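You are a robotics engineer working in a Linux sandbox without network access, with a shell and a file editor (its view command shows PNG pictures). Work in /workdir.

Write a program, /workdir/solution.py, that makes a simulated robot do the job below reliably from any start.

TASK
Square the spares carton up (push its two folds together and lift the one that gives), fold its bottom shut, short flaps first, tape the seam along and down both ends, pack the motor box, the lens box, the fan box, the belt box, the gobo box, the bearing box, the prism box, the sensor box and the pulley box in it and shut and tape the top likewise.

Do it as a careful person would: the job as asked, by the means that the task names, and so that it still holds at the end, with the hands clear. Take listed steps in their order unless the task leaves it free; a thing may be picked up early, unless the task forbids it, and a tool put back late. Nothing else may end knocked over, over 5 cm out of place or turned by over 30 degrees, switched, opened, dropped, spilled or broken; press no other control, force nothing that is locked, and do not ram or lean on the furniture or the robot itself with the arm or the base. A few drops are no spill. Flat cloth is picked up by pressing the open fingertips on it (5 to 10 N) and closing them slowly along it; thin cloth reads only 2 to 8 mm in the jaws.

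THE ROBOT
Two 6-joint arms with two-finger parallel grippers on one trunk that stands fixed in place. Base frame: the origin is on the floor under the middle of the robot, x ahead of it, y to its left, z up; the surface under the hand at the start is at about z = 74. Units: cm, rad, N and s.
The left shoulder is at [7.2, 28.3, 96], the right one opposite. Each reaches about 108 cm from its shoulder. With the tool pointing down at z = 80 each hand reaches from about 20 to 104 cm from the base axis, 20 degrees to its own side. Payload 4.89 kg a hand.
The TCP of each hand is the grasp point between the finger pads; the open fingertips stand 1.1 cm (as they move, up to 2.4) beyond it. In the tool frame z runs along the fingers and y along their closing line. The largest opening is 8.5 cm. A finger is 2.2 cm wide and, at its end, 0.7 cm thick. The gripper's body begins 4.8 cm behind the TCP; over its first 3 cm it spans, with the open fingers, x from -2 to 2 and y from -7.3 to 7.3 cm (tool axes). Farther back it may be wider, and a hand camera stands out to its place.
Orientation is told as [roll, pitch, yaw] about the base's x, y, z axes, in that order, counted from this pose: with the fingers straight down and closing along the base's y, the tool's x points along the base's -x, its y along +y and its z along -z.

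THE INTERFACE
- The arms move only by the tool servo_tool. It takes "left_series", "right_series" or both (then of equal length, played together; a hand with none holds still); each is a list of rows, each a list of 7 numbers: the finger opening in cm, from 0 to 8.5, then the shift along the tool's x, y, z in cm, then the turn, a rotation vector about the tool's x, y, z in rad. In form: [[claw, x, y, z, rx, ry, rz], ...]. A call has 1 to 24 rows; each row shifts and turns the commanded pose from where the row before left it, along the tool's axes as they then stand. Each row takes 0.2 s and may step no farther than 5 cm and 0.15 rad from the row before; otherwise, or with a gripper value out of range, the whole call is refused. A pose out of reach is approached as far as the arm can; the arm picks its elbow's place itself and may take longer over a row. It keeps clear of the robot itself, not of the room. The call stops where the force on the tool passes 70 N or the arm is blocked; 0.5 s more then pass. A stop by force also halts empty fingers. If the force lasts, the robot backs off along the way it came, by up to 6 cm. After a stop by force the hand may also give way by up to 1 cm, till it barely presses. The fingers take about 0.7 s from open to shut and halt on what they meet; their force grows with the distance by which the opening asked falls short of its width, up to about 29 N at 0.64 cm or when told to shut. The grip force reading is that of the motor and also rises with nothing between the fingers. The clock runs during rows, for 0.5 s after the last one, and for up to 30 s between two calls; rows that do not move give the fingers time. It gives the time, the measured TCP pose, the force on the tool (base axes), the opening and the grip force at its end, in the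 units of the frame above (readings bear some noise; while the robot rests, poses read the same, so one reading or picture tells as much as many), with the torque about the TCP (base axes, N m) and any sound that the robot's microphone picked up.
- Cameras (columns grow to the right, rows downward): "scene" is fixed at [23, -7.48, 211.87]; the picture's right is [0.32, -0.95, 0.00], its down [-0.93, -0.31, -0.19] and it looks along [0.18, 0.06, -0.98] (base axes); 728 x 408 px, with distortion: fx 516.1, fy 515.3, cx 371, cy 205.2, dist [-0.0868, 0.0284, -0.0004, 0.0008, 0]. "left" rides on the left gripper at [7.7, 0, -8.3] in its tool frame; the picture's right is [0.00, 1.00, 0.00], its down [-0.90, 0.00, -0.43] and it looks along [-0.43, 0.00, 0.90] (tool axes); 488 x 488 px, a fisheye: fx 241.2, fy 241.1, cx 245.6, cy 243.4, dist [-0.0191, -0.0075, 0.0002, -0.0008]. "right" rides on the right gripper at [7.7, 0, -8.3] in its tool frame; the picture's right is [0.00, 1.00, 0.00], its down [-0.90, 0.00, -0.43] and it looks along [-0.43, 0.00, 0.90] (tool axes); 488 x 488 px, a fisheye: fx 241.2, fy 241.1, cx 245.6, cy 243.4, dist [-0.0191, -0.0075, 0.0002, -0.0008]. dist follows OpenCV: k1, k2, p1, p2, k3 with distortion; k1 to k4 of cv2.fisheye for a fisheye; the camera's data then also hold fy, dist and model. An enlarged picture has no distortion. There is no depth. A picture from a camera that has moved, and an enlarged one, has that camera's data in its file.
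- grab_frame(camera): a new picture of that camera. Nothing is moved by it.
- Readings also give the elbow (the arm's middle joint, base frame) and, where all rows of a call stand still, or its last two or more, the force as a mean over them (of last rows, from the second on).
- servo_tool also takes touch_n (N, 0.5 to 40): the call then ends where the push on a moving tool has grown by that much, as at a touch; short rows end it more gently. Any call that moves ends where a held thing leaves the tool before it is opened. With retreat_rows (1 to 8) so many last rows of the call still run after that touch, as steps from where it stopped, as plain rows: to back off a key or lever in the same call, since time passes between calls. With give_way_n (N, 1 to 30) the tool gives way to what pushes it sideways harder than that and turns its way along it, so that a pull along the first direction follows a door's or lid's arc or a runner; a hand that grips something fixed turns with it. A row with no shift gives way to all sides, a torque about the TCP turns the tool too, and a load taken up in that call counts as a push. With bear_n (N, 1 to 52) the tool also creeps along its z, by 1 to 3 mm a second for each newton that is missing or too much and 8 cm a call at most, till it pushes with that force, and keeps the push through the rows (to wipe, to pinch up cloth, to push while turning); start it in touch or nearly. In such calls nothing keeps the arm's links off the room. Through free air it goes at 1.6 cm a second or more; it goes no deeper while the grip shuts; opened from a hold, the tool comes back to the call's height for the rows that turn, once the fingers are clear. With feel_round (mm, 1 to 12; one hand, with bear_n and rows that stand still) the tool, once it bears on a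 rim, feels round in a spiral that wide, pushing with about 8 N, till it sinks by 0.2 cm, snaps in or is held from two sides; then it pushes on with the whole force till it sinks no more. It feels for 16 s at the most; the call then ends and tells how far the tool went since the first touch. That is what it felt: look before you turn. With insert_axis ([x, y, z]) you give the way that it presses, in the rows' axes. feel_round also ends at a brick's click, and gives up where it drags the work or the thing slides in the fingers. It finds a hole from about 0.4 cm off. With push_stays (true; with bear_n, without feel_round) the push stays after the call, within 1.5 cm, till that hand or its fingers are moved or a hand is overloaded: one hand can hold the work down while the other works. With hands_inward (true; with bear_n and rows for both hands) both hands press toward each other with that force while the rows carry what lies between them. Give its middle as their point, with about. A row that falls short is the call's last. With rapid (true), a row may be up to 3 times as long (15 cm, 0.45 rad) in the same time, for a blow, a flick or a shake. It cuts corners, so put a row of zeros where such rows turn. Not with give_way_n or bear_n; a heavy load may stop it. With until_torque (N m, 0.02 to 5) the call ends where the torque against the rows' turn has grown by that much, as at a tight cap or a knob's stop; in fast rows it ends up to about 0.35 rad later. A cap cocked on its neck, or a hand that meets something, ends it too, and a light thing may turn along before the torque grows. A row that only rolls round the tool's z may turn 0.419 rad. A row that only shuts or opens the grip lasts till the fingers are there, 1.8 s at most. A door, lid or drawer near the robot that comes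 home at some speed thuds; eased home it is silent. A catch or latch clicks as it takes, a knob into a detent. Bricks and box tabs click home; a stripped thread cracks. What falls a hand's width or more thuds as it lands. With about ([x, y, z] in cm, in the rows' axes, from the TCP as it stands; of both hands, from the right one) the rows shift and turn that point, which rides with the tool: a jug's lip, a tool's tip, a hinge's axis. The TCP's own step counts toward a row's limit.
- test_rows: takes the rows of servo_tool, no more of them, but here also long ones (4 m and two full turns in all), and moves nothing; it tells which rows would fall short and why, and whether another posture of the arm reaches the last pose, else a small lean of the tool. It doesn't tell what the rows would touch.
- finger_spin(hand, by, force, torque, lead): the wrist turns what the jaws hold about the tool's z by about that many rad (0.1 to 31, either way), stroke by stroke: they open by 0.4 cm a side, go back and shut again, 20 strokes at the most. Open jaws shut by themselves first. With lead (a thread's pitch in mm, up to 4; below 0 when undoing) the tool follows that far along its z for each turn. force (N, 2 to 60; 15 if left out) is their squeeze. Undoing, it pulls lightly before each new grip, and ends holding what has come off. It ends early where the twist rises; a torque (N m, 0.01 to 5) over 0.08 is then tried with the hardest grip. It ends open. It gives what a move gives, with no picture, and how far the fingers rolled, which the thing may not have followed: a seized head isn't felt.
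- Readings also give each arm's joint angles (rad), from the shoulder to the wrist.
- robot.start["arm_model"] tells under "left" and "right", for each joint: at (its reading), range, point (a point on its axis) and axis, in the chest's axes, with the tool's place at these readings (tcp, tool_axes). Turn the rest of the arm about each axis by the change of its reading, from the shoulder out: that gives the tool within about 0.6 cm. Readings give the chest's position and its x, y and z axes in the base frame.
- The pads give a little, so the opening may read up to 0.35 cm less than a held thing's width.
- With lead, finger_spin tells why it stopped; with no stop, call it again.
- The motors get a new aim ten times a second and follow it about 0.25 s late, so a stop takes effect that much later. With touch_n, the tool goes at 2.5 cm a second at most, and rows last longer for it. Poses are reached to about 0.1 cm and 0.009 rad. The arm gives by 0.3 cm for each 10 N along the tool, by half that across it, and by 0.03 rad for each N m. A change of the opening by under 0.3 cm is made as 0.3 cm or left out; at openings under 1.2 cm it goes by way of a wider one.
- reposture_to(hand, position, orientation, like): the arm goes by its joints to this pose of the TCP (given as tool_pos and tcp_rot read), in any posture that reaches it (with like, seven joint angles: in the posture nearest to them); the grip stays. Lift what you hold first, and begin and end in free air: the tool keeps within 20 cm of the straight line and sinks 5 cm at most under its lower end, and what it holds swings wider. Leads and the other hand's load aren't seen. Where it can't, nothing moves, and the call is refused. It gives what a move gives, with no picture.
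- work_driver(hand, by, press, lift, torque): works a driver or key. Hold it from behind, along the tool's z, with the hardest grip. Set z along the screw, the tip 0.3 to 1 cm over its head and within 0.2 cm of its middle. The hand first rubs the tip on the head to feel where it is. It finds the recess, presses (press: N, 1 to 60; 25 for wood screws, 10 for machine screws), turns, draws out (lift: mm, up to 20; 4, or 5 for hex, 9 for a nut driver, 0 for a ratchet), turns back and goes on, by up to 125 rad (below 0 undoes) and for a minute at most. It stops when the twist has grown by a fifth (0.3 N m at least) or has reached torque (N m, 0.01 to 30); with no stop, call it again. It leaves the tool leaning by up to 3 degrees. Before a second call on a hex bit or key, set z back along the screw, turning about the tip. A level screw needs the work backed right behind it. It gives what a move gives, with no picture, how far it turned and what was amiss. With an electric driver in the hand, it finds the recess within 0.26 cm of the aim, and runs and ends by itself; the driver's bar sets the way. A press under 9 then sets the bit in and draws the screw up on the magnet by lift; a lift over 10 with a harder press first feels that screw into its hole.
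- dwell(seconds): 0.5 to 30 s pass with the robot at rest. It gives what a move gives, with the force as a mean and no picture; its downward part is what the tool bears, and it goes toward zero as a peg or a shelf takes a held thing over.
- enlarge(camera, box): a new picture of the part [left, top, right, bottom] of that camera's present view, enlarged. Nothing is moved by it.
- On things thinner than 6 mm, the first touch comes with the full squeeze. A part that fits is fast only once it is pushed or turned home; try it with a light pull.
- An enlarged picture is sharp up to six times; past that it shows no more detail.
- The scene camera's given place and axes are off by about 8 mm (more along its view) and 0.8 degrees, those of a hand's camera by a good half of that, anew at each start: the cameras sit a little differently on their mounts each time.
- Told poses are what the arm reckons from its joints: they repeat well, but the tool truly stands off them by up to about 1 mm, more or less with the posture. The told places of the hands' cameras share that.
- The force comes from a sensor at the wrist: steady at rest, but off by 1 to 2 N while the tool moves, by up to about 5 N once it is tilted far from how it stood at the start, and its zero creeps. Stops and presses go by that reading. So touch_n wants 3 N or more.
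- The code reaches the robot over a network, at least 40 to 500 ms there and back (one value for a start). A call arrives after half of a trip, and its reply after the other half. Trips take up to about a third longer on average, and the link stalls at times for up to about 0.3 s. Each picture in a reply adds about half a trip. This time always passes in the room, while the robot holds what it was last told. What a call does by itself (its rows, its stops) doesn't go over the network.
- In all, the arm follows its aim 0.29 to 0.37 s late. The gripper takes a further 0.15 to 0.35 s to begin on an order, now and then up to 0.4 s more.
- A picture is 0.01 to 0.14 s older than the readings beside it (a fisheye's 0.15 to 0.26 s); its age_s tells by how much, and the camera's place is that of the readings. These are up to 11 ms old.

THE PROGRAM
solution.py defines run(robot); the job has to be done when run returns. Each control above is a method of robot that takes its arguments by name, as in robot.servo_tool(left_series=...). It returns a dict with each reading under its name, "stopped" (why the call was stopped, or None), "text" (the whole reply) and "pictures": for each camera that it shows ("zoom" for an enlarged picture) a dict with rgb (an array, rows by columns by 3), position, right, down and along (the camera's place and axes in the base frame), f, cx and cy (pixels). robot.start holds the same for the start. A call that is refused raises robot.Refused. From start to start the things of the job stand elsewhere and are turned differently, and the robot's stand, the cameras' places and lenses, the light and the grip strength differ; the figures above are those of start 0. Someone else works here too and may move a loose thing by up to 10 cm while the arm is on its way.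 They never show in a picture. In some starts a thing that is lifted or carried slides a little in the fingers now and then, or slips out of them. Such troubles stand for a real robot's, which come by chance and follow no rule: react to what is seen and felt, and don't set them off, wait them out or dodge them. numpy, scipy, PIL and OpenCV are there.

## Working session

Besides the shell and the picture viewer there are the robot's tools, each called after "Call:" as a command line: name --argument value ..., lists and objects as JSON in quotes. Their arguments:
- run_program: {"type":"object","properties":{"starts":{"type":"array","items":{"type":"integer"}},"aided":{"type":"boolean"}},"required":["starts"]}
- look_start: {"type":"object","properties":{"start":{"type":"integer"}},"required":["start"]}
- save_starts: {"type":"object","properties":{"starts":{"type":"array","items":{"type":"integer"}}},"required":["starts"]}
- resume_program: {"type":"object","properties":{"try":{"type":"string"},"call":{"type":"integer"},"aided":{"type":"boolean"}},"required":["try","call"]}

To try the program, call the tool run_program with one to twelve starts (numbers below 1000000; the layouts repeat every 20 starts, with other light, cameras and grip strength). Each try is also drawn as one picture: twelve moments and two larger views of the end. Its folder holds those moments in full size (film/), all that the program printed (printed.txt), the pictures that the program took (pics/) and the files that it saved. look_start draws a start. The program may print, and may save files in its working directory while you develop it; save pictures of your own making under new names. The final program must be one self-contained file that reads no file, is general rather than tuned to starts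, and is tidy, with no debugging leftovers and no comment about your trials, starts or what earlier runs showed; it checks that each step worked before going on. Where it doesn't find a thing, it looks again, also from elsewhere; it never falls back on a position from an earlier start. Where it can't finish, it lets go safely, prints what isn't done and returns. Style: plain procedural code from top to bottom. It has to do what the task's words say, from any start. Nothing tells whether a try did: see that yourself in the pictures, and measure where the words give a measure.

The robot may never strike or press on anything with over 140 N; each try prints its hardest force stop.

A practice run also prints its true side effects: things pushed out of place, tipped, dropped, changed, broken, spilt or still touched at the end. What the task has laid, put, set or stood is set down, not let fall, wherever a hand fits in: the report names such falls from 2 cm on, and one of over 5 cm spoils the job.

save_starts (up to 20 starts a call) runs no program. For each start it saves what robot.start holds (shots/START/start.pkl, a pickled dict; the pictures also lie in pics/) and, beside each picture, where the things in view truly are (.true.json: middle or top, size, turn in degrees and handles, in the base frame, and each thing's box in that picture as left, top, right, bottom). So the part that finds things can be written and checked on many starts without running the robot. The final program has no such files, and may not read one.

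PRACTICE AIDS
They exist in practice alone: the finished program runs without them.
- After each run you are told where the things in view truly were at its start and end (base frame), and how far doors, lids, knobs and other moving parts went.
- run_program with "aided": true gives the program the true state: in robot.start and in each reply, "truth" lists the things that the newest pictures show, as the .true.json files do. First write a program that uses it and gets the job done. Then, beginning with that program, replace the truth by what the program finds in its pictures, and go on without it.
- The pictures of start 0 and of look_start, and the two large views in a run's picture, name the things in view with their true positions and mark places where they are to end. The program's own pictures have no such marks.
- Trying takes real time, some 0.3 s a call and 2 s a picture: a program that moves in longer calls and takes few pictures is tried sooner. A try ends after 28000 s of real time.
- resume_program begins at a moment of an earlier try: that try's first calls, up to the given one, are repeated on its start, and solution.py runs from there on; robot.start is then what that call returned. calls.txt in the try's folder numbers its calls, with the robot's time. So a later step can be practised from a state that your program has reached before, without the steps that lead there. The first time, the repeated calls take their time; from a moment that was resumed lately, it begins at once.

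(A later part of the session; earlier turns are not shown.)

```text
truly, at the end (base frame, cm): spares carton middle [56.2, -8.5, 79.0], turned -56.0 degrees; spares carton right top flap middle [54.0, -19.3, 83.4], turned to 90.0 degrees (shut 90.0, open 0.0); spares carton left top flap middle [46.0, -6.9, 83.4], turned to 90.0 degrees (shut 90.0, open 0.0); spares carton right wall middle [56.3, -22.3, 79.0], turned to 87.5 degrees (shut 90.0, open 0.0); spares carton left wall middle [43.7, -3.9, 79.0], turned to 87.5 degrees (shut 90.0, open 0.0); spares carton back top flap middle [47.0, -15.5, 83.8], turned to 90.3 degrees (shut 90.0, open 0.0); spares carton front top flap middle [53.0, -10.6, 83.8], turned to 90.3 degrees (shut 90.0, open 0.0); carton leaflet middle [78.6, -21.6, 87.3], turned -93.0 degrees; spares carton back wall middle [43.9, -17.7, 79.0], turned to 92.5 degrees (shut 90.0, open 0.0); red tape gun middle [43.5, -43.9, 76.9], turned -11.0 degrees
truly, parts that move: spares carton back top flap turns from 90 (shut) to 0 (open) degrees: 0 at the start, 0 to 90.4 on the way, 90.3 at the end; spares carton front top flap turns from 90 (shut) to 0 (open) degrees: 0 at the start, 0 to 90.3 on the way, 90.3 at the end; spares carton left top flap turns from 90 (shut) to 0 (open) degrees: 0 at the start, 0 to 91.5 on the way, 90 at the end; spares carton back wall turns from 90 (shut) to 0 (open) degrees: 178 at the start, 69.7 to 178 on the way, 92.5 at the end; spares carton left wall turns from 90 (shut) to 0 (open) degrees: 2 at the start, 2 to 110.3 on the way, 87.5 at the end; spares carton right top flap turns from 90 (shut) to 0 (open) degrees: -0 at the start, -0 to 90.8 on the way, 90 at the end; spares carton left bottom flap turns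 from 90 (shut) to 0 (open) degrees: 0 at the start, 0 to 94.1 on the way, 89.7 at the end; spares carton back bottom flap turns from 90 (shut) to 0 (open) degrees: 0 at the start, -1.5 to 90.3 on the way, 90 at the end
The carton is packed, and taped at the bottom and the top.

start 135: the program ran to its end; ended at 1223 s after 738 calls; force stops 0; side effects: none; picture: runs/089_start135/film.png
truly, at the start (base frame, cm): motor box middle [55.0, 9.6, 75.8], turned 76.0 degrees; spares carton inside top [46.8, -21.9, 81.8], turned 13.0 degrees; lens box middle [70.2, 4.9, 75.6], turned -23.0 degrees; fan box middle [63.0, 8.6, 75.2], turned -160.0 degrees; belt box middle [63.4, 18.6, 75.1], turned 168.0 degrees; gobo box middle [71.5, 14.1, 75.0], turned 124.0 degrees; bearing box middle [38.1, -1.6, 75.4], turned -37.0 degrees; prism box middle [46.2, 10.7, 75.5], turned -137.0 degrees; sensor box middle [39.3, 14.6, 75.0], turned -175.0 degrees; pulley box middle [37.2, 5.1, 75.3], turned -46.0 degrees; spares carton back bottom flap middle [62.4, -22.9, 75.1], turned to 0.0 degrees (shut 90.0, open 0.0); carton leaflet middle [86.5, -21.1, 87.3], turned -91.0 degrees; red tape gun middle [54.1, -53.3, 76.9], turned -21.0 degrees; spares carton back wall middle [60.5, -14.4, 75.1], turned to 178.0 degrees (shut 90.0, open 0.0); spares carton front bottom flap middle [47.8, -26.2, 74.2], turned to 0.0 degrees (shut 90.0, open 0.0); spares carton left bottom flap middle [44.3, -26.6, 74.8], turned to 0.0 degrees (shut 90.0, open 0.0)
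truly, at the end (base frame, cm): spares carton middle [56.4, -10.6, 79.0], turned -56.0 degrees; spares carton right top flap middle [54.1, -21.3, 83.4], turned to 90.0 degrees (shut 90.0, open 0.0); spares carton left top flap middle [46.2, -8.9, 83.4], turned to 90.0 degrees (shut 90.0, open 0.0); spares carton right wall middle [56.4, -24.4, 79.0], turned to 87.6 degrees (shut 90.0, open 0.0); spares carton left wall middle [43.9, -5.8, 79.0], turned to 87.6 degrees (shut 90.0, open 0.0); spares carton back top flap middle [47.1, -17.5, 83.8], turned to 90.3 degrees (shut 90.0, open 0.0); spares carton front top flap middle [53.2, -12.7, 83.8], turned to 90.3 degrees (shut 90.0, open 0.0); spares carton back wall middle [44.0, -19.6, 79.0], turned to 92.4 degrees (shut 90.0, open 0.0); red tape gun middle [54.0, -52.8, 76.9], turned -20.0 degrees; carton leaflet middle [86.5, -21.1, 87.3], turned -91.0 degrees
truly, parts that move: spares carton back bottom flap turns from 90 (shut) to 0 (open) degrees: 0 at the start, -0.4 to 90.3 on the way, 90 at the end; spares carton back wall turns from 90 (shut) to 0 (open) degrees: 178 at the start, 69.9 to 178 on the way, 92.4 at the end; spares carton front bottom flap turns from 90 (shut) to 0 (open) degrees: 0 at the start, 0 to 90.4 on the way, 90 at the end; spares carton left bottom flap turns from 90 (shut) to 0 (open) degrees: 0 at the start, 0 to 92.1 on the way, 89.7 at the end; spares carton back top flap turns from 90 (shut) to 0 (open) degrees: 0 at the start, 0 to 90.4 on the way, 90.3 at the end; spares carton front top flap turns from 90 (shut) to 0 (open) degrees: 0 at the start, 0 to 90.3 on the way, 90.3 at the end; spares carton left top flap turns from 90 (shut) to 0 (open) degrees: 0 at the start, 0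 to 91.2 on the way, 90 at the end; spares carton left wall turns from 90 (shut) to 0 (open) degrees: 2 at the start, 2 to 110.1 on the way, 87.6 at the end
The carton is packed, and taped at the bottom and the top.

start 136: the program ran to its end; ended at 1175 s after 735 calls; force stops 0; side effects: none; picture: runs/089_start136/film.png
truly, at the start (base frame, cm): spares carton middle [38.2, -17.9, 74.2], turned -81.0 degrees; motor box middle [34.0, 14.3, 75.8], turned -156.0 degrees; spares carton inside top [34.0, -18.5, 81.8], turned -81.0 degrees; lens box middle [52.5, 25.1, 75.6], turned -113.0 degrees; fan box middle [60.4, 12.8, 75.2], turned 161.0 degrees; belt box middle [67.4, 5.1, 75.1], turned -145.0 degrees; gobo box middle [54.3, 5.0, 75.0], turned -159.0 degrees; bearing box middle [58.4, -3.3, 75.4], turned -64.0 degrees; prism box middle [44.7, 15.6, 75.5], turned 68.0 degrees; sensor box middle [65.3, 26.0, 75.0], turned 142.0 degrees; pulley box middle [44.2, -1.2, 75.3], turned 114.0 degrees; spares carton back top flap middle [49.0, -31.4, 75.1], turned to 0.0 degrees (shut 90.0, open 0.0); red tape gun middle [53.9, -50.7, 76.9], turned 9.0 degrees; spares carton back wall middle [40.5, -32.7, 75.1], turned to 178.0 degrees (shut 90.0, open 0.0); spares carton front top flap middle [46.7, -16.6, 74.2], turned to 0.0 degrees (shut 90.0, open 0.0); spares carton back bottom flap middle [31.9, -34.0, 75.1], turned to 0.0 degrees (shut 90.0, open 0.0)
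truly, at the end (base frame, cm): spares carton middle [56.4, -10.5, 79.0], turned -56.0 degrees; spares carton right top flap middle [54.3, -21.2, 83.4], turned to 89.7 degrees (shut 90.0, open 0.0); spares carton left top flap middle [46.1, -8.9, 83.4], turned to 89.7 degrees (shut 90.0, open 0.0); spares carton right wall middle [56.5, -24.3, 79.0], turned to 88.0 degrees (shut 90.0, open 0.0); spares carton left wall middle [43.9, -5.8, 79.0], turned to 88.0 degrees (shut 90.0, open 0.0); spares carton back top flap middle [47.1, -17.5, 83.8], turned to 90.0 degrees (shut 90.0, open 0.0); spares carton front top flap middle [53.3, -12.7, 83.8], turned to 90.0 degrees (shut 90.0, open 0.0); spares carton back wall middle [44.0, -19.6, 79.0], turned to 92.0 degrees (shut 90.0, open 0.0); red tape gun middle [53.7, -50.4, 76.9], turned 11.0 degrees; carton leaflet middle [82.0, -23.7, 87.3], turned -88.0 degrees
truly, parts that move: spares carton back top flap turns from 90 (shut) to 0 (open) degrees: 0 at the start, 0 to 90.3 on the way, 90 at the end; spares carton back wall turns from 90 (shut) to 0 (open) degrees: 178 at the start, 71.1 to 178 on the way, 92 at the end; spares carton front top flap turns from 90 (shut) to 0 (open) degrees: 0 at the start, 0 to 90 on the way, 90 at the end; spares carton back bottom flap turns from 90 (shut) to 0 (open) degrees: 0 at the start, 0 to 90.3 on the way, 90 at the end; spares carton left top flap turns from 90 (shut) to 0 (open) degrees: 0 at the start, 0 to 90 on the way, 89.7 at the end; spares carton left wall turns from 90 (shut) to 0 (open) degrees: 2 at the start, 2 to 108.9 on the way, 88 at the end; spares carton right top flap turns from 90 (shut) to 0 (open) degrees: -0 at the start, -0 to 90 on the way, 89.7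 at the end; spares carton right wall turns from 90 (shut) to 0 (open) degrees: 2 at the start, 2 to 89.7 on the way, 88 at the end
The carton is packed, and taped at the bottom and the top.

start 137: the program ran to its end; ended at 1218 s after 613 calls; force stops 0; side effects: none; picture: runs/089_start137/film.png
truly, at the start (base frame, cm): spares carton middle [62.7, -4.8, 74.2], turned -123.0 degrees; motor box middle [44.4, 33.8, 75.8], turned 97.0 degrees; spares carton inside top [59.2, -2.4, 81.8], turned -123.0 degrees; lens box middle [67.8, 21.7, 75.6], turned 57.0 degrees; fan box middle [78.0, 23.1, 75.2], turned -109.0 degrees; belt box middle [57.1, 19.3, 75.1], turned -165.0 degrees; gobo box middle [57.3, 31.3, 75.0], turned -112.0 degrees; bearing box middle [72.8, 13.1, 75.4], turned -105.0 degrees; prism box middle [79.5, 29.7, 75.5], turned 1.0 degrees; sensor box middle [67.7, 33.1, 75.0], turned 119.0 degrees; pulley box middle [48.6, 21.1, 75.3], turned -118.0 degrees; spares carton back wall middle [54.5, -17.3, 75.1], turned to 178.0 degrees (shut 90.0, open 0.0); spares carton back bottom flap middle [47.3, -12.5, 75.1], turned to 0.0 degrees (shut 90.0, open 0.0); spares carton back top flap middle [61.7, -22.0, 75.1], turned to 0.0 degrees (shut 90.0, open 0.0); spares carton front bottom flap middle [55.5, 0.0, 74.2], turned to 0.0 degrees (shut 90.0, open 0.0); spares carton left wall middle [64.6, -1.8, 74.8], turned to 2.0 degrees (shut 90.0, open 0.0)
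truly, at the end (base frame, cm): spares carton middle [56.3, -10.5, 79.0], turned -55.0 degrees; spares carton right top flap middle [54.3, -21.1, 83.4], turned to 90.0 degrees (shut 90.0, open 0.0); spares carton left top flap middle [46.0, -8.9, 83.4], turned to 90.0 degrees (shut 90.0, open 0.0); spares carton right wall middle [56.5, -24.2, 79.0], turned to 88.2 degrees (shut 90.0, open 0.0); spares carton left wall middle [43.8, -5.8, 79.0], turned to 88.2 degrees (shut 90.0, open 0.0); spares carton back top flap middle [47.1, -17.4, 83.8], turned to 90.3 degrees (shut 90.0, open 0.0); spares carton front top flap middle [53.2, -12.6, 83.8], turned to 90.3 degrees (shut 90.0, open 0.0); red tape gun middle [54.9, -47.4, 76.9], turned 11.0 degrees; spares carton back wall middle [44.0, -19.6, 79.0], turned to 91.8 degrees (shut 90.0, open 0.0)
truly, parts that move: spares carton back wall turns from 90 (shut) to 0 (open) degrees: 178 at the start, 70.6 to 178 on the way, 91.8 at the end; spares carton back bottom flap turns from 90 (shut) to 0 (open) degrees: 0 at the start, 0 to 90.3 on the way, 90 at the end; spares carton back top flap turns from 90 (shut) to 0 (open) degrees: 0 at the start, 0 to 90.4 on the way, 90.3 at the end; spares carton front bottom flap turns from 90 (shut) to 0 (open) degrees: 0 at the start, 0 to 90.4 on the way, 90 at the end; spares carton left wall turns from 90 (shut) to 0 (open) degrees: 2 at the start, 2 to 109.4 on the way, 88.2 at the end; spares carton left bottom flap turns from 90 (shut) to 0 (open) degrees: 0 at the start, 0 to 94.8 on the way, 89.7 at the end; spares carton left top flap turns from 90 (shut) to 0 (open) degrees: 0 at the start, 0 to 91.2 on the way, 90 at the end; spares carton right top flap turns from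 90 (shut) to 0 (open) degrees: -0 at the start, -0 to 91 on the way, 90 at the end
The carton is packed, and taped at the bottom and the top.

start 139: the program ran to its end; ended at 1230 s after 744 calls; force stops 0; side effects: none; picture: runs/089_start139/film.png
truly, at the start (base frame, cm): spares carton middle [46.0, -19.5, 74.2], turned -90.0 degrees; motor box middle [63.8, -8.2, 75.8], turned 93.0 degrees; spares carton inside top [41.8, -19.5, 81.8], turned -90.0 degrees; lens box middle [52.9, 4.3, 75.6], turned -136.0 degrees; fan box middle [52.9, 23.9, 75.2], turned -29.0 degrees; belt box middle [44.8, 22.1, 75.1], turned -86.0 degrees; gobo box middle [66.6, 22.2, 75.0], turned -56.0 degrees; bearing box middle [64.6, 14.4, 75.4], turned -59.0 degrees; prism box middle [71.6, 11.0, 75.5], turned 34.0 degrees; sensor box middle [54.4, -4.4, 75.0], turned 147.0 degrees; pulley box middle [38.0, 5.6, 75.3], turned 80.0 degrees; carton leaflet middle [88.9, -25.0, 87.3], turned -90.0 degrees; spares carton back top flap middle [54.6, -34.5, 75.1], turned to 0.0 degrees (shut 90.0, open 0.0); spares carton front top flap middle [54.6, -19.5, 74.2], turned to 0.0 degrees (shut 90.0, open 0.0); spares carton back wall middle [46.0, -34.5, 75.1], turned to 178.0 degrees (shut 90.0, open 0.0); spares carton left top flap middle [54.2, -16.0, 74.8], turned to 0.0 degrees (shut 90.0, open 0.0)
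truly, at the end (base frame, cm): spares carton middle [56.5, -10.6, 79.0], turned -55.0 degrees; spares carton right top flap middle [54.4, -21.2, 83.4], turned to 90.0 degrees (shut 90.0, open 0.0); spares carton left top flap middle [46.1, -9.0, 83.4], turned to 90.0 degrees (shut 90.0, open 0.0); spares carton right wall middle [56.6, -24.3, 79.0], turned to 88.7 degrees (shut 90.0, open 0.0); spares carton left wall middle [43.9, -5.9, 79.0], turned to 88.7 degrees (shut 90.0, open 0.0); spares carton back top flap middle [47.1, -17.4, 83.8], turned to 90.3 degrees (shut 90.0, open 0.0); spares carton front top flap middle [53.3, -12.8, 83.8], turned to 90.3 degrees (shut 90.0, open 0.0); spares carton back wall middle [44.0, -19.6, 79.0], turned to 91.3 degrees (shut 90.0, open 0.0); red tape gun middle [49.4, -56.6, 76.9], turned 6.0 degrees; carton leaflet middle [88.9, -25.0, 87.3], turned -90.0 degrees
truly, parts that move: spares carton back top flap turns from 90 (shut) to 0 (open) degrees: 0 at the start, 0 to 90.4 on the way, 90.3 at the end; spares carton front top flap turns from 90 (shut) to 0 (open) degrees: 0 at the start, 0 to 90.3 on the way, 90.3 at the end; spares carton back wall turns from 90 (shut) to 0 (open) degrees: 178 at the start, 70 to 178 on the way, 91.3 at the end; spares carton left top flap turns from 90 (shut) to 0 (open) degrees: 0 at the start, 0 to 91.1 on the way, 90 at the end; spares carton left wall turns from 90 (shut) to 0 (open) degrees: 2 at the start, 2 to 110 on the way, 88.7 at the end; spares carton left bottom flap turns from 90 (shut) to 0 (open) degrees: 0 at the start, 0 to 92.4 on the way, 89.7 at the end; spares carton front bottom flap turns from 90 (shut) to 0 (open) degrees: 0 at the start, 0 to 90.4 on the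 way, 90 at the end; spares carton right top flap turns from 90 (shut) to 0 (open) degrees: -0 at the start, -0 to 90.5 on the way, 90 at the end
The carton is packed, and taped at the bottom and the top.

start 108: the program ran to its end; ended at 561 s after 329 calls; force stops 0; side effects: none; picture: runs/089_start108/film.png
truly, at the start (base frame, cm): spares carton middle [56.0, -12.6, 74.2], turned -56.0 degrees; motor box middle [53.6, 5.3, 75.8], turned 22.0 degrees; spares carton inside top [52.5, -14.9, 81.8], turned -56.0 degrees; lens box middle [57.5, 33.3, 75.6], turned 26.0 degrees; fan box middle [54.9, 18.3, 75.2], turned 149.0 degrees; belt box middle [72.6, 11.2, 75.1], turned -65.0 degrees; gobo box middle [78.3, 0.4, 75.0], turned 72.0 degrees; bearing box middle [46.5, 9.0, 75.4], turned 140.0 degrees; prism box middle [62.6, 6.3, 75.5], turned -172.0 degrees; sensor box middle [73.2, 24.6, 75.0], turned -26.0 degrees; pulley box middle [47.0, 16.2, 75.3], turned 175.0 degrees; spares carton back wall middle [64.4, -25.0, 75.1], turned to 178.0 degrees (shut 90.0, open 0.0); spares carton back bottom flap middle [57.2, -29.8, 75.1], turned to 0.0 degrees (shut 90.0, open 0.0); spares carton right bottom flap middle [59.5, -32.5, 74.4], turned to -0.0 degrees (shut 90.0, open 0.0); spares carton back top flap middle [71.5, -20.2, 75.1], turned to 0.0 degrees (shut 90.0, open 0.0); spares carton front bottom flap middle [48.8, -17.4, 74.2], turned to 0.0 degrees (shut 90.0, open 0.0)
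truly, at the end (base frame, cm): spares carton middle [44.0, -19.7, 86.4], turned -54.0 degrees; motor box middle [48.3, 23.6, 75.8], turned 36.0 degrees; spares carton inside top [50.1, -15.2, 90.6], turned -54.0 degrees; lens box middle [57.5, 33.3, 75.6], turned 26.0 degrees; fan box middle [54.9, 18.3, 75.2], turned 149.0 degrees; belt box middle [68.8, 14.6, 75.1], turned -54.0 degrees; gobo box middle [66.6, 29.0, 75.0], turned 35.0 degrees; bearing box middle [39.7, 14.8, 75.4], turned 125.0 degrees; prism box middle [63.3, 21.1, 75.5], turned 125.0 degrees; sensor box middle [73.2, 24.6, 75.0], turned -26.0 degrees; pulley box middle [47.0, 16.2, 75.3], turned 175.0 degrees; red tape gun middle [84.5, -57.0, 78.9], turned 129.0 degrees; spares carton left wall middle [43.6, -6.3, 86.4], turned to 88.4 degrees (shut 90.0, open 0.0); spares carton left bottom flap middle [45.8, -9.4, 90.8], turned to 89.7 degrees (shut 90.0, open 0.0); spares carton back bottom flap middle [53.5, -13.2, 91.2], turned to 90.0 degrees (shut 90.0, open 0.0); spares carton back wall middle [56.6, -10.9, 86.4], turned to 91.6 degrees (shut 90.0, open 0.0)
truly, parts that move: spares carton back wall turns from 90 (shut) to 0 (open) degrees: 178 at the start, 70.4 to 178 on the way, 91.6 at the end; spares carton back bottom flap turns from 90 (shut) to 0 (open) degrees: 0 at the start, 0 to 90.3 on the way, 90 at the end; spares carton right bottom flap turns from 90 (shut) to 0 (open) degrees: -0 at the start, -0 to 92.5 on the way, 89.7 at the end; spares carton back top flap turns from 90 (shut) to 0 (open) degrees: 0 at the start, 0 to 0.6 on the way, 0.6 at the end; spares carton front bottom flap turns from 90 (shut) to 0 (open) degrees: 0 at the start, 0 to 90.4 on the way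, 90 at the end; spares carton left top flap turns from 90 (shut) to 0 (open) degrees: 0 at the start, 0 to 0 on the way, 0 at the end; spares carton left wall turns from 90 (shut) to 0 (open) degrees: 2 at the start, 2 to 109.6 on the way, 88.4 at the end; spares carton front top flap turns from 90 (shut) to 0 (open) degrees: 0 at the start, 0 to 0 on the way, 0 at the end
The taping was broken off because the tape gun slipped out of the jaws.
Stopped because a move was stopped: the right hand fell short. Not done: shutting and taping the bottom, turning the carton upright, packing the boxes, shutting and taping the top.

start 121: the program ran to its end; ended at 1167 s after 722 calls; force stops 0; side effects: none; picture: runs/089_start121/film.png
truly, at the start (base frame, cm): spares carton middle [33.5, -19.1, 74.2], turned -72.0 degrees; motor box middle [63.7, 5.4, 75.8], turned 55.0 degrees; spares carton inside top [29.5, -20.4, 81.8], turned -72.0 degrees; lens box middle [42.8, 3.0, 75.6], turned -18.0 degrees; fan box middle [60.6, 13.6, 75.2], turned 136.0 degrees; belt box middle [36.9, 10.7, 75.1], turned 36.0 degrees; gobo box middle [57.6, -7.7, 75.0], turned -5.0 degrees; bearing box middle [49.2, 9.8, 75.4], turned -174.0 degrees; prism box middle [49.7, 19.6, 75.5], turned 31.0 degrees; sensor box middle [52.4, -19.4, 75.0], turned 177.0 degrees; pulley box middle [47.1, -4.0, 75.3], turned -54.0 degrees; carton leaflet middle [78.9, -30.7, 87.3], turned -84.0 degrees; spares carton back top flap middle [46.4, -30.7, 75.1], turned to 0.0 degrees (shut 90.0, open 0.0); spares carton back wall middle [38.2, -33.4, 75.1], turned to 178.0 degrees (shut 90.0, open 0.0); red tape gun middle [44.4, -62.5, 76.9], turned -15.0 degrees; spares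 carton left top flap middle [40.3, -13.2, 74.8], turned to 0.0 degrees (shut 90.0, open 0.0)
truly, at the end (base frame, cm): spares carton middle [56.5, -10.6, 79.0], turned -55.0 degrees; spares carton right top flap middle [54.4, -21.2, 83.4], turned to 90.0 degrees (shut 90.0, open 0.0); spares carton left top flap middle [46.1, -9.0, 83.4], turned to 90.0 degrees (shut 90.0, open 0.0); spares carton right wall middle [56.7, -24.3, 79.0], turned to 89.1 degrees (shut 90.0, open 0.0); spares carton left wall middle [43.9, -6.0, 79.0], turned to 89.1 degrees (shut 90.0, open 0.0); spares carton back top flap middle [47.2, -17.4, 83.8], turned to 90.3 degrees (shut 90.0, open 0.0); spares carton front top flap middle [53.4, -12.8, 83.8], turned to 90.3 degrees (shut 90.0, open 0.0); carton leaflet middle [78.9, -30.7, 87.3], turned -84.0 degrees; spares carton back wall middle [44.0, -19.6, 79.0], turned to 90.9 degrees (shut 90.0, open 0.0); red tape gun middle [44.3, -62.3, 76.9], turned -13.0 degrees
truly, parts that move: spares carton back top flap turns from 90 (shut) to 0 (open) degrees: 0 at the start, 0 to 90.4 on the way, 90.3 at the end; spares carton back wall turns from 90 (shut) to 0 (open) degrees: 178 at the start, 70.5 to 178 on the way, 90.9 at the end; spares carton left top flap turns from 90 (shut) to 0 (open) degrees: 0 at the start, 0 to 91.3 on the way, 90 at the end; spares carton front top flap turns from 90 (shut) to 0 (open) degrees: 0 at the start, 0 to 90.3 on the way, 90.3 at the end; spares carton left wall turns from 90 (shut) to 0 (open) degrees: 2 at the start, 2 to 109.5 on the way, 89.1 at the end; spares carton right top flap turns from 90 (shut) to 0 (open) degrees: -0 at the start, -0 to 90.7 on the way, 90 at the end; spares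 carton right wall turns from 90 (shut) to 0 (open) degrees: 2 at the start, 2 to 89.9 on the way, 89.1 at the end; spares carton right bottom flap turns from 90 (shut) to 0 (open) degrees: -0 at the start, -0 to 92.3 on the way, 89.7 at the end
The carton is packed, and taped at the bottom and the top.

start 126: the program ran to its end; ended at 1419 s after 797 calls; force stops 0; side effects: none; picture: runs/089_start126/film.png
truly, at the start (base frame, cm): spares carton middle [53.3, -23.9, 74.2], turned -100.0 degrees; motor box middle [69.0, 19.9, 75.8], turned 62.0 degrees; spares carton inside top [49.1, -23.1, 81.8], turned -100.0 degrees; lens box middle [71.2, -7.1, 75.6], turned -11.0 degrees; fan box middle [37.2, 12.9, 75.2], turned -106.0 degrees; belt box middle [47.3, -5.1, 75.1], turned -113.0 degrees; gobo box middle [42.8, 5.1, 75.0], turned -110.0 degrees; bearing box middle [51.2, 11.5, 75.4], turned -1.0 degrees; prism box middle [73.2, 5.0, 75.5], turned -143.0 degrees; sensor box middle [62.7, 9.2, 75.0], turned -107.0 degrees; pulley box middle [55.3, -6.6, 75.3], turned -88.0 degrees; spares carton back top flap middle [59.1, -40.2, 75.1], turned to 0.0 degrees (shut 90.0, open 0.0); spares carton front top flap middle [61.7, -25.4, 74.2], turned to 0.0 degrees (shut 90.0, open 0.0); spares carton back wall middle [50.6, -38.6, 75.1], turned to 178.0 degrees (shut 90.0, open 0.0); spares carton left top flap middle [62.0, -21.9, 74.8], turned to 0.0 degrees (shut 90.0, open 0.0); carton leaflet middle [89.1, -31.6, 87.3], turned -85.0 degrees
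truly, at the end (base frame, cm): spares carton middle [56.5, -10.6, 79.0], turned -56.0 degrees; spares carton right top flap middle [54.2, -21.2, 83.4], turned to 90.0 degrees (shut 90.0, open 0.0); spares carton left top flap middle [46.2, -8.8, 83.4], turned to 90.0 degrees (shut 90.0, open 0.0); spares carton right wall middle [56.4, -24.3, 79.0], turned to 88.2 degrees (shut 90.0, open 0.0); spares carton left wall middle [44.0, -5.7, 79.0], turned to 88.2 degrees (shut 90.0, open 0.0); spares carton back top flap middle [47.1, -17.3, 83.8], turned to 90.3 degrees (shut 90.0, open 0.0); spares carton front top flap middle [53.3, -12.7, 83.8], turned to 90.3 degrees (shut 90.0, open 0.0); spares carton back wall middle [43.9, -19.5, 79.0], turned to 91.8 degrees (shut 90.0, open 0.0); carton leaflet middle [92.4, -32.2, 87.3], turned -76.0 degrees; red tape gun middle [60.6, -64.8, 76.9], turned 13.0 degrees
truly, parts that move: spares carton back top flap turns from 90 (shut) to 0 (open) degrees: 0 at the start, 0 to 90.4 on the way, 90.3 at the end; spares carton front top flap turns from 90 (shut) to 0 (open) degrees: 0 at the start, 0 to 90.3 on the way, 90.3 at the end; spares carton back wall turns from 90 (shut) to 0 (open) degrees: 178 at the start, 69.8 to 178 on the way, 91.8 at the end; spares carton left top flap turns from 90 (shut) to 0 (open) degrees: 0 at the start, 0 to 91.5 on the way, 90 at the end; spares carton left wall turns from 90 (shut) to 0 (open) degrees: 2 at the start, 2 to 110.2 on the way, 88.2 at the end; spares carton left bottom flap turns from 90 (shut) to 0 (open) degrees: 0 at the start, 0 to 93 on the way, 89.7 at the end; spares carton front bottom flap turns from 90 (shut) to 0 (open) degrees: 0 at the start, 0 to 90.4 on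 the way, 90 at the end; spares carton right wall turns from 90 (shut) to 0 (open) degrees: 2 at the start, 2 to 90.2 on the way, 88.2 at the end
The carton is packed, and taped at the bottom and the top.

start 130: the program ran to its end; ended at 1432 s after 836 calls; force stops 0; side effects: none; picture: runs/089_start130/film.png
truly, at the start (base frame, cm): spares carton middle [54.9, -19.9, 74.2], turned -104.0 degrees; motor box middle [41.2, -1.5, 75.8], turned -105.0 degrees; spares carton inside top [50.8, -18.9, 81.8], turned -104.0 degrees; lens box middle [56.5, 5.6, 75.6], turned -43.0 degrees; fan box middle [50.0, -2.8, 75.2], turned 107.0 degrees; belt box middle [38.0, 8.0, 75.1], turned -134.0 degrees; gobo box middle [64.3, 4.9, 75.0], turned 73.0 degrees; bearing box middle [38.5, 19.1, 75.4], turned 85.0 degrees; prism box middle [48.6, 16.5, 75.5], turned -125.0 degrees; sensor box middle [47.9, 24.6, 75.0], turned 70.0 degrees; pulley box middle [61.6, 21.0, 75.3], turned -163.0 degrees; carton leaflet middle [80.7, -21.0, 87.3], turned -94.0 degrees; spares carton back top flap middle [59.7, -36.5, 75.1], turned to 0.0 degrees (shut 90.0, open 0.0); spares carton front top flap middle [63.3, -21.9, 74.2], turned to 0.0 degrees (shut 90.0, open 0.0); spares carton left top flap middle [63.7, -18.4, 74.8], turned to 0.0 degrees (shut 90.0, open 0.0); spares carton back wall middle [51.3, -34.4, 75.1], turned to 178.0 degrees (shut 90.0, open 0.0)
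truly, at the end (base frame, cm): spares carton middle [56.5, -10.5, 79.0], turned -55.0 degrees; spares carton right top flap middle [54.4, -21.2, 83.4], turned to 90.0 degrees (shut 90.0, open 0.0); spares carton left top flap middle [46.2, -8.9, 83.4], turned to 90.0 degrees (shut 90.0, open 0.0); spares carton right wall middle [56.7, -24.3, 79.0], turned to 88.0 degrees (shut 90.0, open 0.0); spares carton left wall middle [44.0, -5.9, 79.0], turned to 88.0 degrees (shut 90.0, open 0.0); spares carton back top flap middle [47.3, -17.5, 83.8], turned to 90.3 degrees (shut 90.0, open 0.0); spares carton front top flap middle [53.4, -12.7, 83.8], turned to 90.3 degrees (shut 90.0, open 0.0); spares carton back wall middle [44.1, -19.6, 79.0], turned to 92.0 degrees (shut 90.0, open 0.0); carton leaflet middle [80.7, -21.0, 87.3], turned -94.0 degrees; red tape gun middle [51.0, -56.4, 76.9], turned 18.0 degrees
truly, parts that move: spares carton back top flap turns from 90 (shut) to 0 (open) degrees: 0 at the start, 0 to 90.3 on the way, 90.3 at the end; spares carton front top flap turns from 90 (shut) to 0 (open) degrees: 0 at the start, 0 to 90.3 on the way, 90.3 at the end; spares carton left top flap turns from 90 (shut) to 0 (open) degrees: 0 at the start, 0 to 91 on the way, 90 at the end; spares carton back wall turns from 90 (shut) to 0 (open) degrees: 178 at the start, 70.2 to 178 on the way, 92 at the end; spares carton left wall turns from 90 (shut) to 0 (open) degrees: 2 at the start, 2 to 109.8 on the way, 88 at the end; spares carton left bottom flap turns from 90 (shut) to 0 (open) degrees: 0 at the start, 0 to 92.4 on the way, 89.7 at the end; spares carton front bottom flap turns from 90 (shut) to 0 (open) degrees: 0 at the start, 0 to 90.4 on the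 way, 90 at the end; spares carton right wall turns from 90 (shut) to 0 (open) degrees: 2 at the start, 2 to 89.2 on the way, 88 at the end
The carton is packed, and taped at the bottom and the top.
```

```bash
cd /workdir/dev; python3 lg.py 089 230 | grep -v "^    rips\|^    flapF"
```

```text
##### 089_start108 END #329
   #89 SHORT t149 L [81.5 -5.  96.4] [ 0.   0.7 -0.2] 5.96 R [ 48. -54. 104.] [-0.2  0.6  0.1] 8.53   the left hand fell short {'left': array([82.5, -5.9, 96.6])} [0.407, 1.255, 0.0, 0.019, 1.276, 1.576, -0.553]
   #224 servo t395 L [45.9 -9.6 92.6] [-2.6  1.3  4.8] 7.12 R [ 59.8 -27.4 111.5] [-0.5  0.1 -0.1] 0.0 stopped in row 8 (right hand): the held thing left the tool; snap, thud
   TROUBLE #229 the tape gun slipped out of the jaws roll:1301 < roll:1641 < land:1315 < tape_right_end:1328 < tape_seam:1369 < seal:1411
   #279 servo t489 L [ 48.   23.9 104. ] [-0.7  0.  -0.6] 6.89 R [ 80.4 -52.2 104.4] [-0.2  0.   0.1] 0.0 stopped in row 15 (right hand): the held thing left the tool 
   #327 SHORT t559 L [ 48.  24. 104.] [-0.5  0.1 -0.3] 6.89 R [ 88.9 -64.8 106.2] [ 0.  -0.4  0. ] 6.09   the right hand fell short {} [-0.438, 1.089, 0.0, 0.103, 1.218, 1.525, -0.578]
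   TROUBLE #327 a move was stopped: the right hand fell short go:185 < carry_gun_home:1262 < fetch_gun:1284 < seal:1413 < shut_bottom:1521
    pick:5 slide_flat:1 push_folds:1 turn_carton:2 look_at_carton:4 look_at_gun:3 fold_long_flaps:1 tape_seam:1 put_in:0
##### 089_start121 END #722
    pick:17 slide_flat:1 push_folds:1 turn_carton:6 look_at_carton:12 look_at_gun:2 fold_long_flaps:2 tape_seam:2 put_in:9
##### 089_start126 END #797
   #95 servo t165 L [73.1  5.1 81.2] [-0.3 -0.2 -0.5] 2.48 R [ 48. -54. 104.] [-0.3  0.4  0.5] 8.52 stopped in row 1 (left hand): the held thing left the tool;  
   #726 repos t1281 L [64.5  3.  96.8] [-0.8  1.6  0.6] 6.95 R [ 57.9 -51.  105. ] [ 1.7  1.5 -0.5] 0.0 stopped (right hand): the held thing left the tool; the comm 
    pick:18 slide_flat:1 push_folds:1 turn_carton:6 look_at_carton:12 look_at_gun:4 fold_long_flaps:2 tape_seam:2 put_in:9
##### 089_start130 END #836
     pick('belt', 10) #432 -> None
        -> False 
     search_boxes() #451 -> {'belt': (array([29.29, 30.33, 35.48]), (4.0, 5.2, 2.2)), 'gobo': (array([57.  , 14.75, 35.6 ]), (3.8, 3.8, 2.0)), 'bearing': (array([38.5 , 19.08, -4.3 ]), (3.4, 3.4, 2.8)), 'prism': (array([ 48.63,  16.5
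   #605 servo t1066 L [45.7 -9.6 85.4] [-0.8  0.4  6.3] 7.2 R [ 58.  -54.9  91.6] [ 2.7 -2.4  4.7] 0.0 stopped in row 8 (right hand): the held thing left the tool; 
        -> False 
        -> False 
    pick:15 slide_flat:1 push_folds:1 turn_carton:6 look_at_carton:14 look_at_gun:6 fold_long_flaps:3 tape_seam:2 put_in:10
##### 089_start131 END #711
    pick:16 slide_flat:1 push_folds:1 turn_carton:6 look_at_carton:12 look_at_gun:2 fold_long_flaps:2 tape_seam:2 put_in:9
##### 089_start133 END #299
   #294 servo t509 L [ 65.5   3.  104. ] [0.1 0.4 0.6] 6.95 R [ 56.2 -55.6 103.9] [-4.4  1.  -2.6] 2.73 stopped in row 2 (right hand): the force on the tool passed its limit at 71 N (the readings are from after the stop); the command
   TROUBLE #294 a move was stopped: stopped in row 2 (right hand): the force on the tool passed its limit at 71 N (the readings are from after the stop); the commanded pose is now the measured one go:185 < put_gun_back:1232 < seal:14
    pick:5 slide_flat:1 push_folds:1 turn_carton:2 look_at_carton:4 look_at_gun:1 fold_long_flaps:1 tape_seam:1 put_in:0
##### 089_start134 END #666
    pick:13 slide_flat:1 push_folds:1 turn_carton:6 look_at_carton:12 look_at_gun:2 fold_long_flaps:2 tape_seam:2 put_in:9
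##### 089_start135 END #738
     pick('lens', 0) #96 -> None
     search_boxes() #115 -> {'motor': (array([55.04, 17.25, 34.97]), (4.6, 4.6, 3.6)), 'lens': (array([ 64.5 ,  10.87, -24.37]), (4.2, 4.2, 3.2)), 'fan': (array([57.88, 26.  , 34.93]), (4.5, 4.5, 2.4)), 'belt': (array([ 63.38,  18.62
    pick:16 slide_flat:2 push_folds:1 turn_carton:6 look_at_carton:12 look_at_gun:2 fold_long_flaps:2 tape_seam:2 put_in:9
##### 089_start136 END #735
   #484 servo t790 L [59.5 30.6 81.3] [ 0.1  0.5 -0.7] 0.0 R [ 45.2 -42.2 121.4] [-2.2  1.  -1.7] 5.92 stopped in row 4 (left hand): the held thing left the tool;  
        -> False 
        -> False 
    pick:16 slide_flat:2 push_folds:1 turn_carton:6 look_at_carton:12 look_at_gun:2 fold_long_flaps:2 tape_seam:2 put_in:11
##### 089_start137 END #613
    pick:9 slide_flat:1 push_folds:1 turn_carton:6 look_at_carton:12 look_at_gun:2 fold_long_flaps:2 tape_seam:2 put_in:9
##### 089_start139 END #744
     pick('lens', 0) #70 -> None
     search_boxes() #89 -> {'motor': (array([63.83, -7.92,  1.59]), (4.6, 4.6, 3.6)), 'lens': (array([59.46,  4.08, 41.78]), (4.2, 4.2, 3.2)), 'fan': (array([ 52.92,  23.87, -29.25]), (4.5, 4.5, 2.4)), 'belt': (array([ 44.88,  22.04,
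   #110 servo t175 L [42.8 12.8 81.4] [0.3 0.  0.4] 0.0 R [ 48. -54. 104.] [ 0.1 -0.2 -0.4] 8.52 stopped in row 8 (left hand): the held thing left the tool;  
     search_boxes() #133 -> {'motor': (array([63.83, -7.92,  3.18]), (4.6, 4.6, 3.6)), 'lens': (array([61.  , 27.87, 33.95]), (4.2, 4.2, 3.2)), 'fan': (array([ 52.96,  23.83, -30.06]), (4.5, 4.5, 2.4)), 'belt': (array([ 44.96,  22.04
    pick:16 slide_flat:1 push_folds:1 turn_carton:6 look_at_carton:12 look_at_gun:2 fold_long_flaps:2 tape_seam:2 put_in:9
##### 089_start140 END #679
    pick:14 slide_flat:1 push_folds:1 turn_carton:6 look_at_carton:12 look_at_gun:2 fold_long_flaps:2 tape_seam:2 put_in:9
```

```bash
cd /workdir/dev; tail -22 ../runs/089_start133/log.txt | cut -c1-420; echo; grep -A30 "take_gun1" ../runs/089_start108/log.txt | cut -c1-330
```

```text
  look_at_carton() #186 -> 0
  look_at_gun() #193 -> [ 51.07 -55.63  13.82]
== take_gun1 at #201 t383 mine [ 51.11 -15.12 -56.13] true [44.6, -19.3, 86.4] -55.0 90 in [50.9, -14.9, 90.6] -55.0 bbf=90 bw=92 fbf=90 lbf=90 lw=88 rbf=90 rw=88
     -> True 
   slide #205 -0.02 -0.5 true -0.15 -0.7
     roll #222 2.21 11.3,-5.4@110:0.2/1.9 11.3,-5.4@110:-0.1/1.6 11.3,-5.4@110:2.1/1.2 11.3,-5.4@110:3.9/1.1 11.3,-5.4@110:4.7/1.0 11.3,-5.4@110:5.0/1.0 11.3,-4.7@110:4.4/0.9r 11.3,-4.1@110:4.4/0.8r 11.3,-3.4@110:4.8/0.7 11.3,-2.7@110:4.7/0.6 11.3,-2.1@110:5.6/0.7 11.3,-1.4@110:4.5/0.6r 11.3,-0.7@110:5.4/0.6 11.3,-0.1@110:4.9/0.5r 11.3,0.6@110:0.0/0.3
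   slide #226 0.08 -1.2 true -0.14 -0.3
     roll #238 2.21 10.6,0.0@70:0.8/1.9 10.6,0.0@70:0.6/1.6 10.6,0.0@70:0.5/1.3 10.6,0.0@70:0.2/1.0 10.6,0.0@70:2.3/0.8 10.6,0.0@70:8.3/0.6 10.4,0.0@70:7.7/0.6 10.0,0.0@70:9.2/0.6 9.0,0.0@70:11.0/0.7 8.0,0.0@70:8.5/0.6r
#239 servo t428 L [47.2 -9.4 99.4] [-0.3  0.4 -0.1] 6.95 R [ 53.8 -18.9 111. ] [-3.7  0.1 -5.8] 2.21 stopped in row 3 (left hand): the held thing left the tool;  
     roll #248 2.21 6.5,0.0@66:11.8/0.7r 4.5,0.0@66:9.6/0.7r 2.0,0.0@66:9.5/0.8r -0.5,0.0@66:9.5/0.8r -3.0,0.0@66:8.8/0.8r -5.5,0.0@66:10.0/0.8r -8.0,0.0@66:8.8/0.8r -9.5,0.0@66:9.1/0.8
     roll #250 2.21 -10.0,0.0@50:7.4/0.9r -10.0,0.0@30:5.3/0.9
  press('left', 28) #256 -> -0.06975057247510288
     roll #258 2.21 -11.0,0.0@30:3.8/0.8 -11.8,0.0@30:0.5/0.6
   slide #262 0.00 -2.7 true -0.15 -0.4
#285 servo t492 L [ 54.5 -20.2  92.8] [-1.8  2.1 25.6] 7.33 R [ 38.6   3.6 102.2] [-7.2  3.9 -5.6] 2.21  snap
     roll #285 2.21 -11.3,-1.0@5:0.5/2.0 -11.3,-1.0@5:0.6/1.7 -11.3,-1.0@5:1.6/1.4 -11.3,-1.0@5:9.4/1.3 -11.3,-1.3@5:7.5/1.3 -11.3,-1.6@5:6.6/1.4 -11.3,-2.0@5:5.7/1.4 -11.3,-2.3@5:5.7/1.4 -11.3,-2.7@5:6.0/1.4 -11.3,-3.0@5:5.7/1.4 -11.3,-3.4@6:5.8/1.4 -11.3,-3.7@7:4.1/1.4 -11.3,-4.1@8:5.4/1.4 -11.3,-4.4@9:5.0/1.4 -11.3,-4.8@10:4.6/1.4 -11.3,-5.1@12:4.6/1.4 -11.3,-5.5@13:4.1/1.4 -11.3,-5.6@25:4.5/1.4 -11.3,-5.6@35:4.8/
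#287 servo t495 L [ 57.1 -18.3  99.3] [-1.2  0.3  0.3] 6.95 R [ 36.9   6.2 101.4] [-4.2  0.  -6.6] 2.21 stopped in row 4 (left hand): the held thing left the tool;  
== tape_seam1 at #291 t506 mine [ 51.11 -15.12 -56.13] true [44.2, -19.7, 86.4] -55.0 90 in [50.5, -15.3, 90.6] -55.0 bbf=90 bw=92 fbf=90 lbf=90 lw=88 rbf=90 rw=88
   slide #293 0.00 -2.7 true 10.90 0.1
#294 servo t509 L [ 65.5   3.  104. ] [0.1 0.4 0.6] 6.95 R [ 56.2 -55.6 103.9] [-4.4  1.  -2.6] 2.73 stopped in row 2 (right hand): the force on the tool passed its limit at 71 N (the readings are from after the stop); the commanded pose is now the measured one  1, the hardest at 71 N
TROUBLE #294 a move was stopped: stopped in row 2 (right hand): the force on the tool passed its limit at 71 N (the readings are from after the stop); the commanded pose is now the measured one go:185 < put_gun_back:1232 < seal:1412 < shut_bottom:1521 < run:1553 < run:1660
END #299

== take_gun1 at #203 t371 mine [ 50.72 -14.72 -54.56] true [44.6, -19.2, 86.4] -54.0 90 in [50.8, -14.7, 90.6] -54.0 bbf=90 bw=92 fbf=90 lbf=90 lw=88 rbf=90 rw=88
     -> True 
   slide #207 0.06 0.6 true 0.00 0.9
     roll #223 2.21 11.3,-5.4@110:-0.0/1.9 11.3,-5.4@110:2.2/1.6 11.3,-5.4@110:3.3/1.3 11.3,-5.4@110:4.5/1.2 11.3,-5.4@110:4.8/1.2 11.3,-4.7@110:4.4/1.1r 11.3,-4.1@110:4.8/1.0r 11.3,-3.4@110:4.4/0.9 11.3,-2.7@110:5.0/0.9 11.3,-2.1@110:5.6/0.9 11.3,-1.4@110:5.2/0.9r 11.3,-0.7@110:4.9/0.8 11.3,-0.1@110:5.8/0.8 11.3,0.6@110:-0.0/0.
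#224 servo t395 L [45.9 -9.6 92.6] [-2.6  1.3  4.8] 7.12 R [ 59.8 -27.4 111.5] [-0.5  0.1 -0.1] 0.0 stopped in row 8 (right hand): the held thing left the tool; snap, thud
   slide #226 0.06 0.6 true 
TROUBLE #229 the tape gun slipped out of the jaws roll:1301 < roll:1641 < land:1315 < tape_right_end:1328 < tape_seam:1369 < seal:1411
#230 servo t405 L [47.4 -8.5 99.7] [-0.1  0.4 -1.1] 6.89 R [ 54.9 -20.5 112.1] [-0.6 -0.2 -0.3] 0.0 stopped in row 3 (left hand): the held thing left the tool;  
== tape_seam1 at #234 t413 mine [ 50.72 -14.72 -54.56] true [44.0, -19.7, 86.4] -54.0 90 in [50.1, -15.2, 90.6] -54.0 bbf=90 bw=92 fbf=90 lbf=90 lw=88 rbf=90 rw=88
  look_at_gun() #253 -> None
  find_fallen_gun() #270 -> (array([ 79.01, -50.68,  76.69]), np.float64(129.5520041230586), np.float64(-24.048621254516384), np.float64(-90.0))
#279 servo t489 L [ 48.   23.9 104. ] [-0.7  0.  -0.6] 6.89 R [ 80.4 -52.2 104.4] [-0.2  0.   0.1] 0.0 stopped in row 15 (right hand): the held thing left the tool 
== carry_gun_home1 at #287 t509 mine [ 50.72 -14.72 -54.56] true [44.0, -19.7, 86.4] -54.0 90 in [50.1, -15.2, 90.6] -54.0 bbf=90 bw=92 fbf=90 lbf=90 lw=88 rbf=90 rw=88
  look_at_gun() #306 -> None
  find_fallen_gun() #323 -> (array([ 91.27, -64.54,  76.66]), np.float64(130.0777411182845), np.float64(-19.520858370564564), np.float64(-90.0))
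#327 SHORT t559 L [ 48.  24. 104.] [-0.5  0.1 -0.3] 6.89 R [ 88.9 -64.8 106.2] [ 0.  -0.4  0. ] 6.09   the right hand fell short {} [-0.438, 1.089, 0.0, 0.103, 1.218, 1.525, -0.578]
TROUBLE #327 a move was stopped: the right hand fell short go:185 < carry_gun_home:1262 < fetch_gun:1284 < seal:1413 < shut_bottom:1521
END #329
```

```bash
cd /workdir/dev; cat qv.py; ls ../runs/089_start133/q2[5-9]*; python3 qv.py 089_start133 3 0.8 205 262 293; ls ../runs/089_start133/film
```

```text
# python3 qv.py RUN cols scale calls... -> /tmp/m.png of pickled pictures (crop optional via env CROP=l,t,r,b)
import sys,glob,pickle,os,cv2,numpy as np
d=sorted(glob.glob('/workdir/runs/'+sys.argv[1]+'*'))[-1]; cols=int(sys.argv[2]); sc=float(sys.argv[3])
ns=sys.argv[4:] or [f[-8:-4].strip('q/') for f in sorted(glob.glob(d+'/q*.pkl'))]
ims=[]
for n in ns:
    im=pickle.load(open(d+'/q%03d.pkl'%int(n),'rb'))['rgb'][...,::-1]
    if os.environ.get('CROP'): l,t,r,b=map(int,os.environ['CROP'].split(',')); im=im[t:b,l:r]
    im=cv2.resize(im,None,fx=sc,fy=sc,interpolation=cv2.INTER_CUBIC); cv2.putText(im,str(n),(4,16),0,0.6,(0,255,255),2); ims.append(im)
h=max(i.shape[0] for i in ims); w=max(i.shape[1] for i in ims)
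W=np.zeros((h*-(-len(ims)//cols),w*cols,3),np.uint8)
for k,i in enumerate(ims): W[k//cols*h:k//cols*h+i.shape[0],k%cols*w:k%cols*w+i.shape[1]]=i
cv2.imwrite('/tmp/m.png',W); print(W.shape,ns)
../runs/089_start133/q262.pkl
../runs/089_start133/q293.pkl
(390, 1170, 3) ['205', '262', '293']
00_0s.png
01_26s.png
02_53s.png
03_79s.png
04_105s.png
05_131s.png
06_175s.png
07_217s.png
08_270s.png
09_339s.png
10_421s.png
11_516s.png
```

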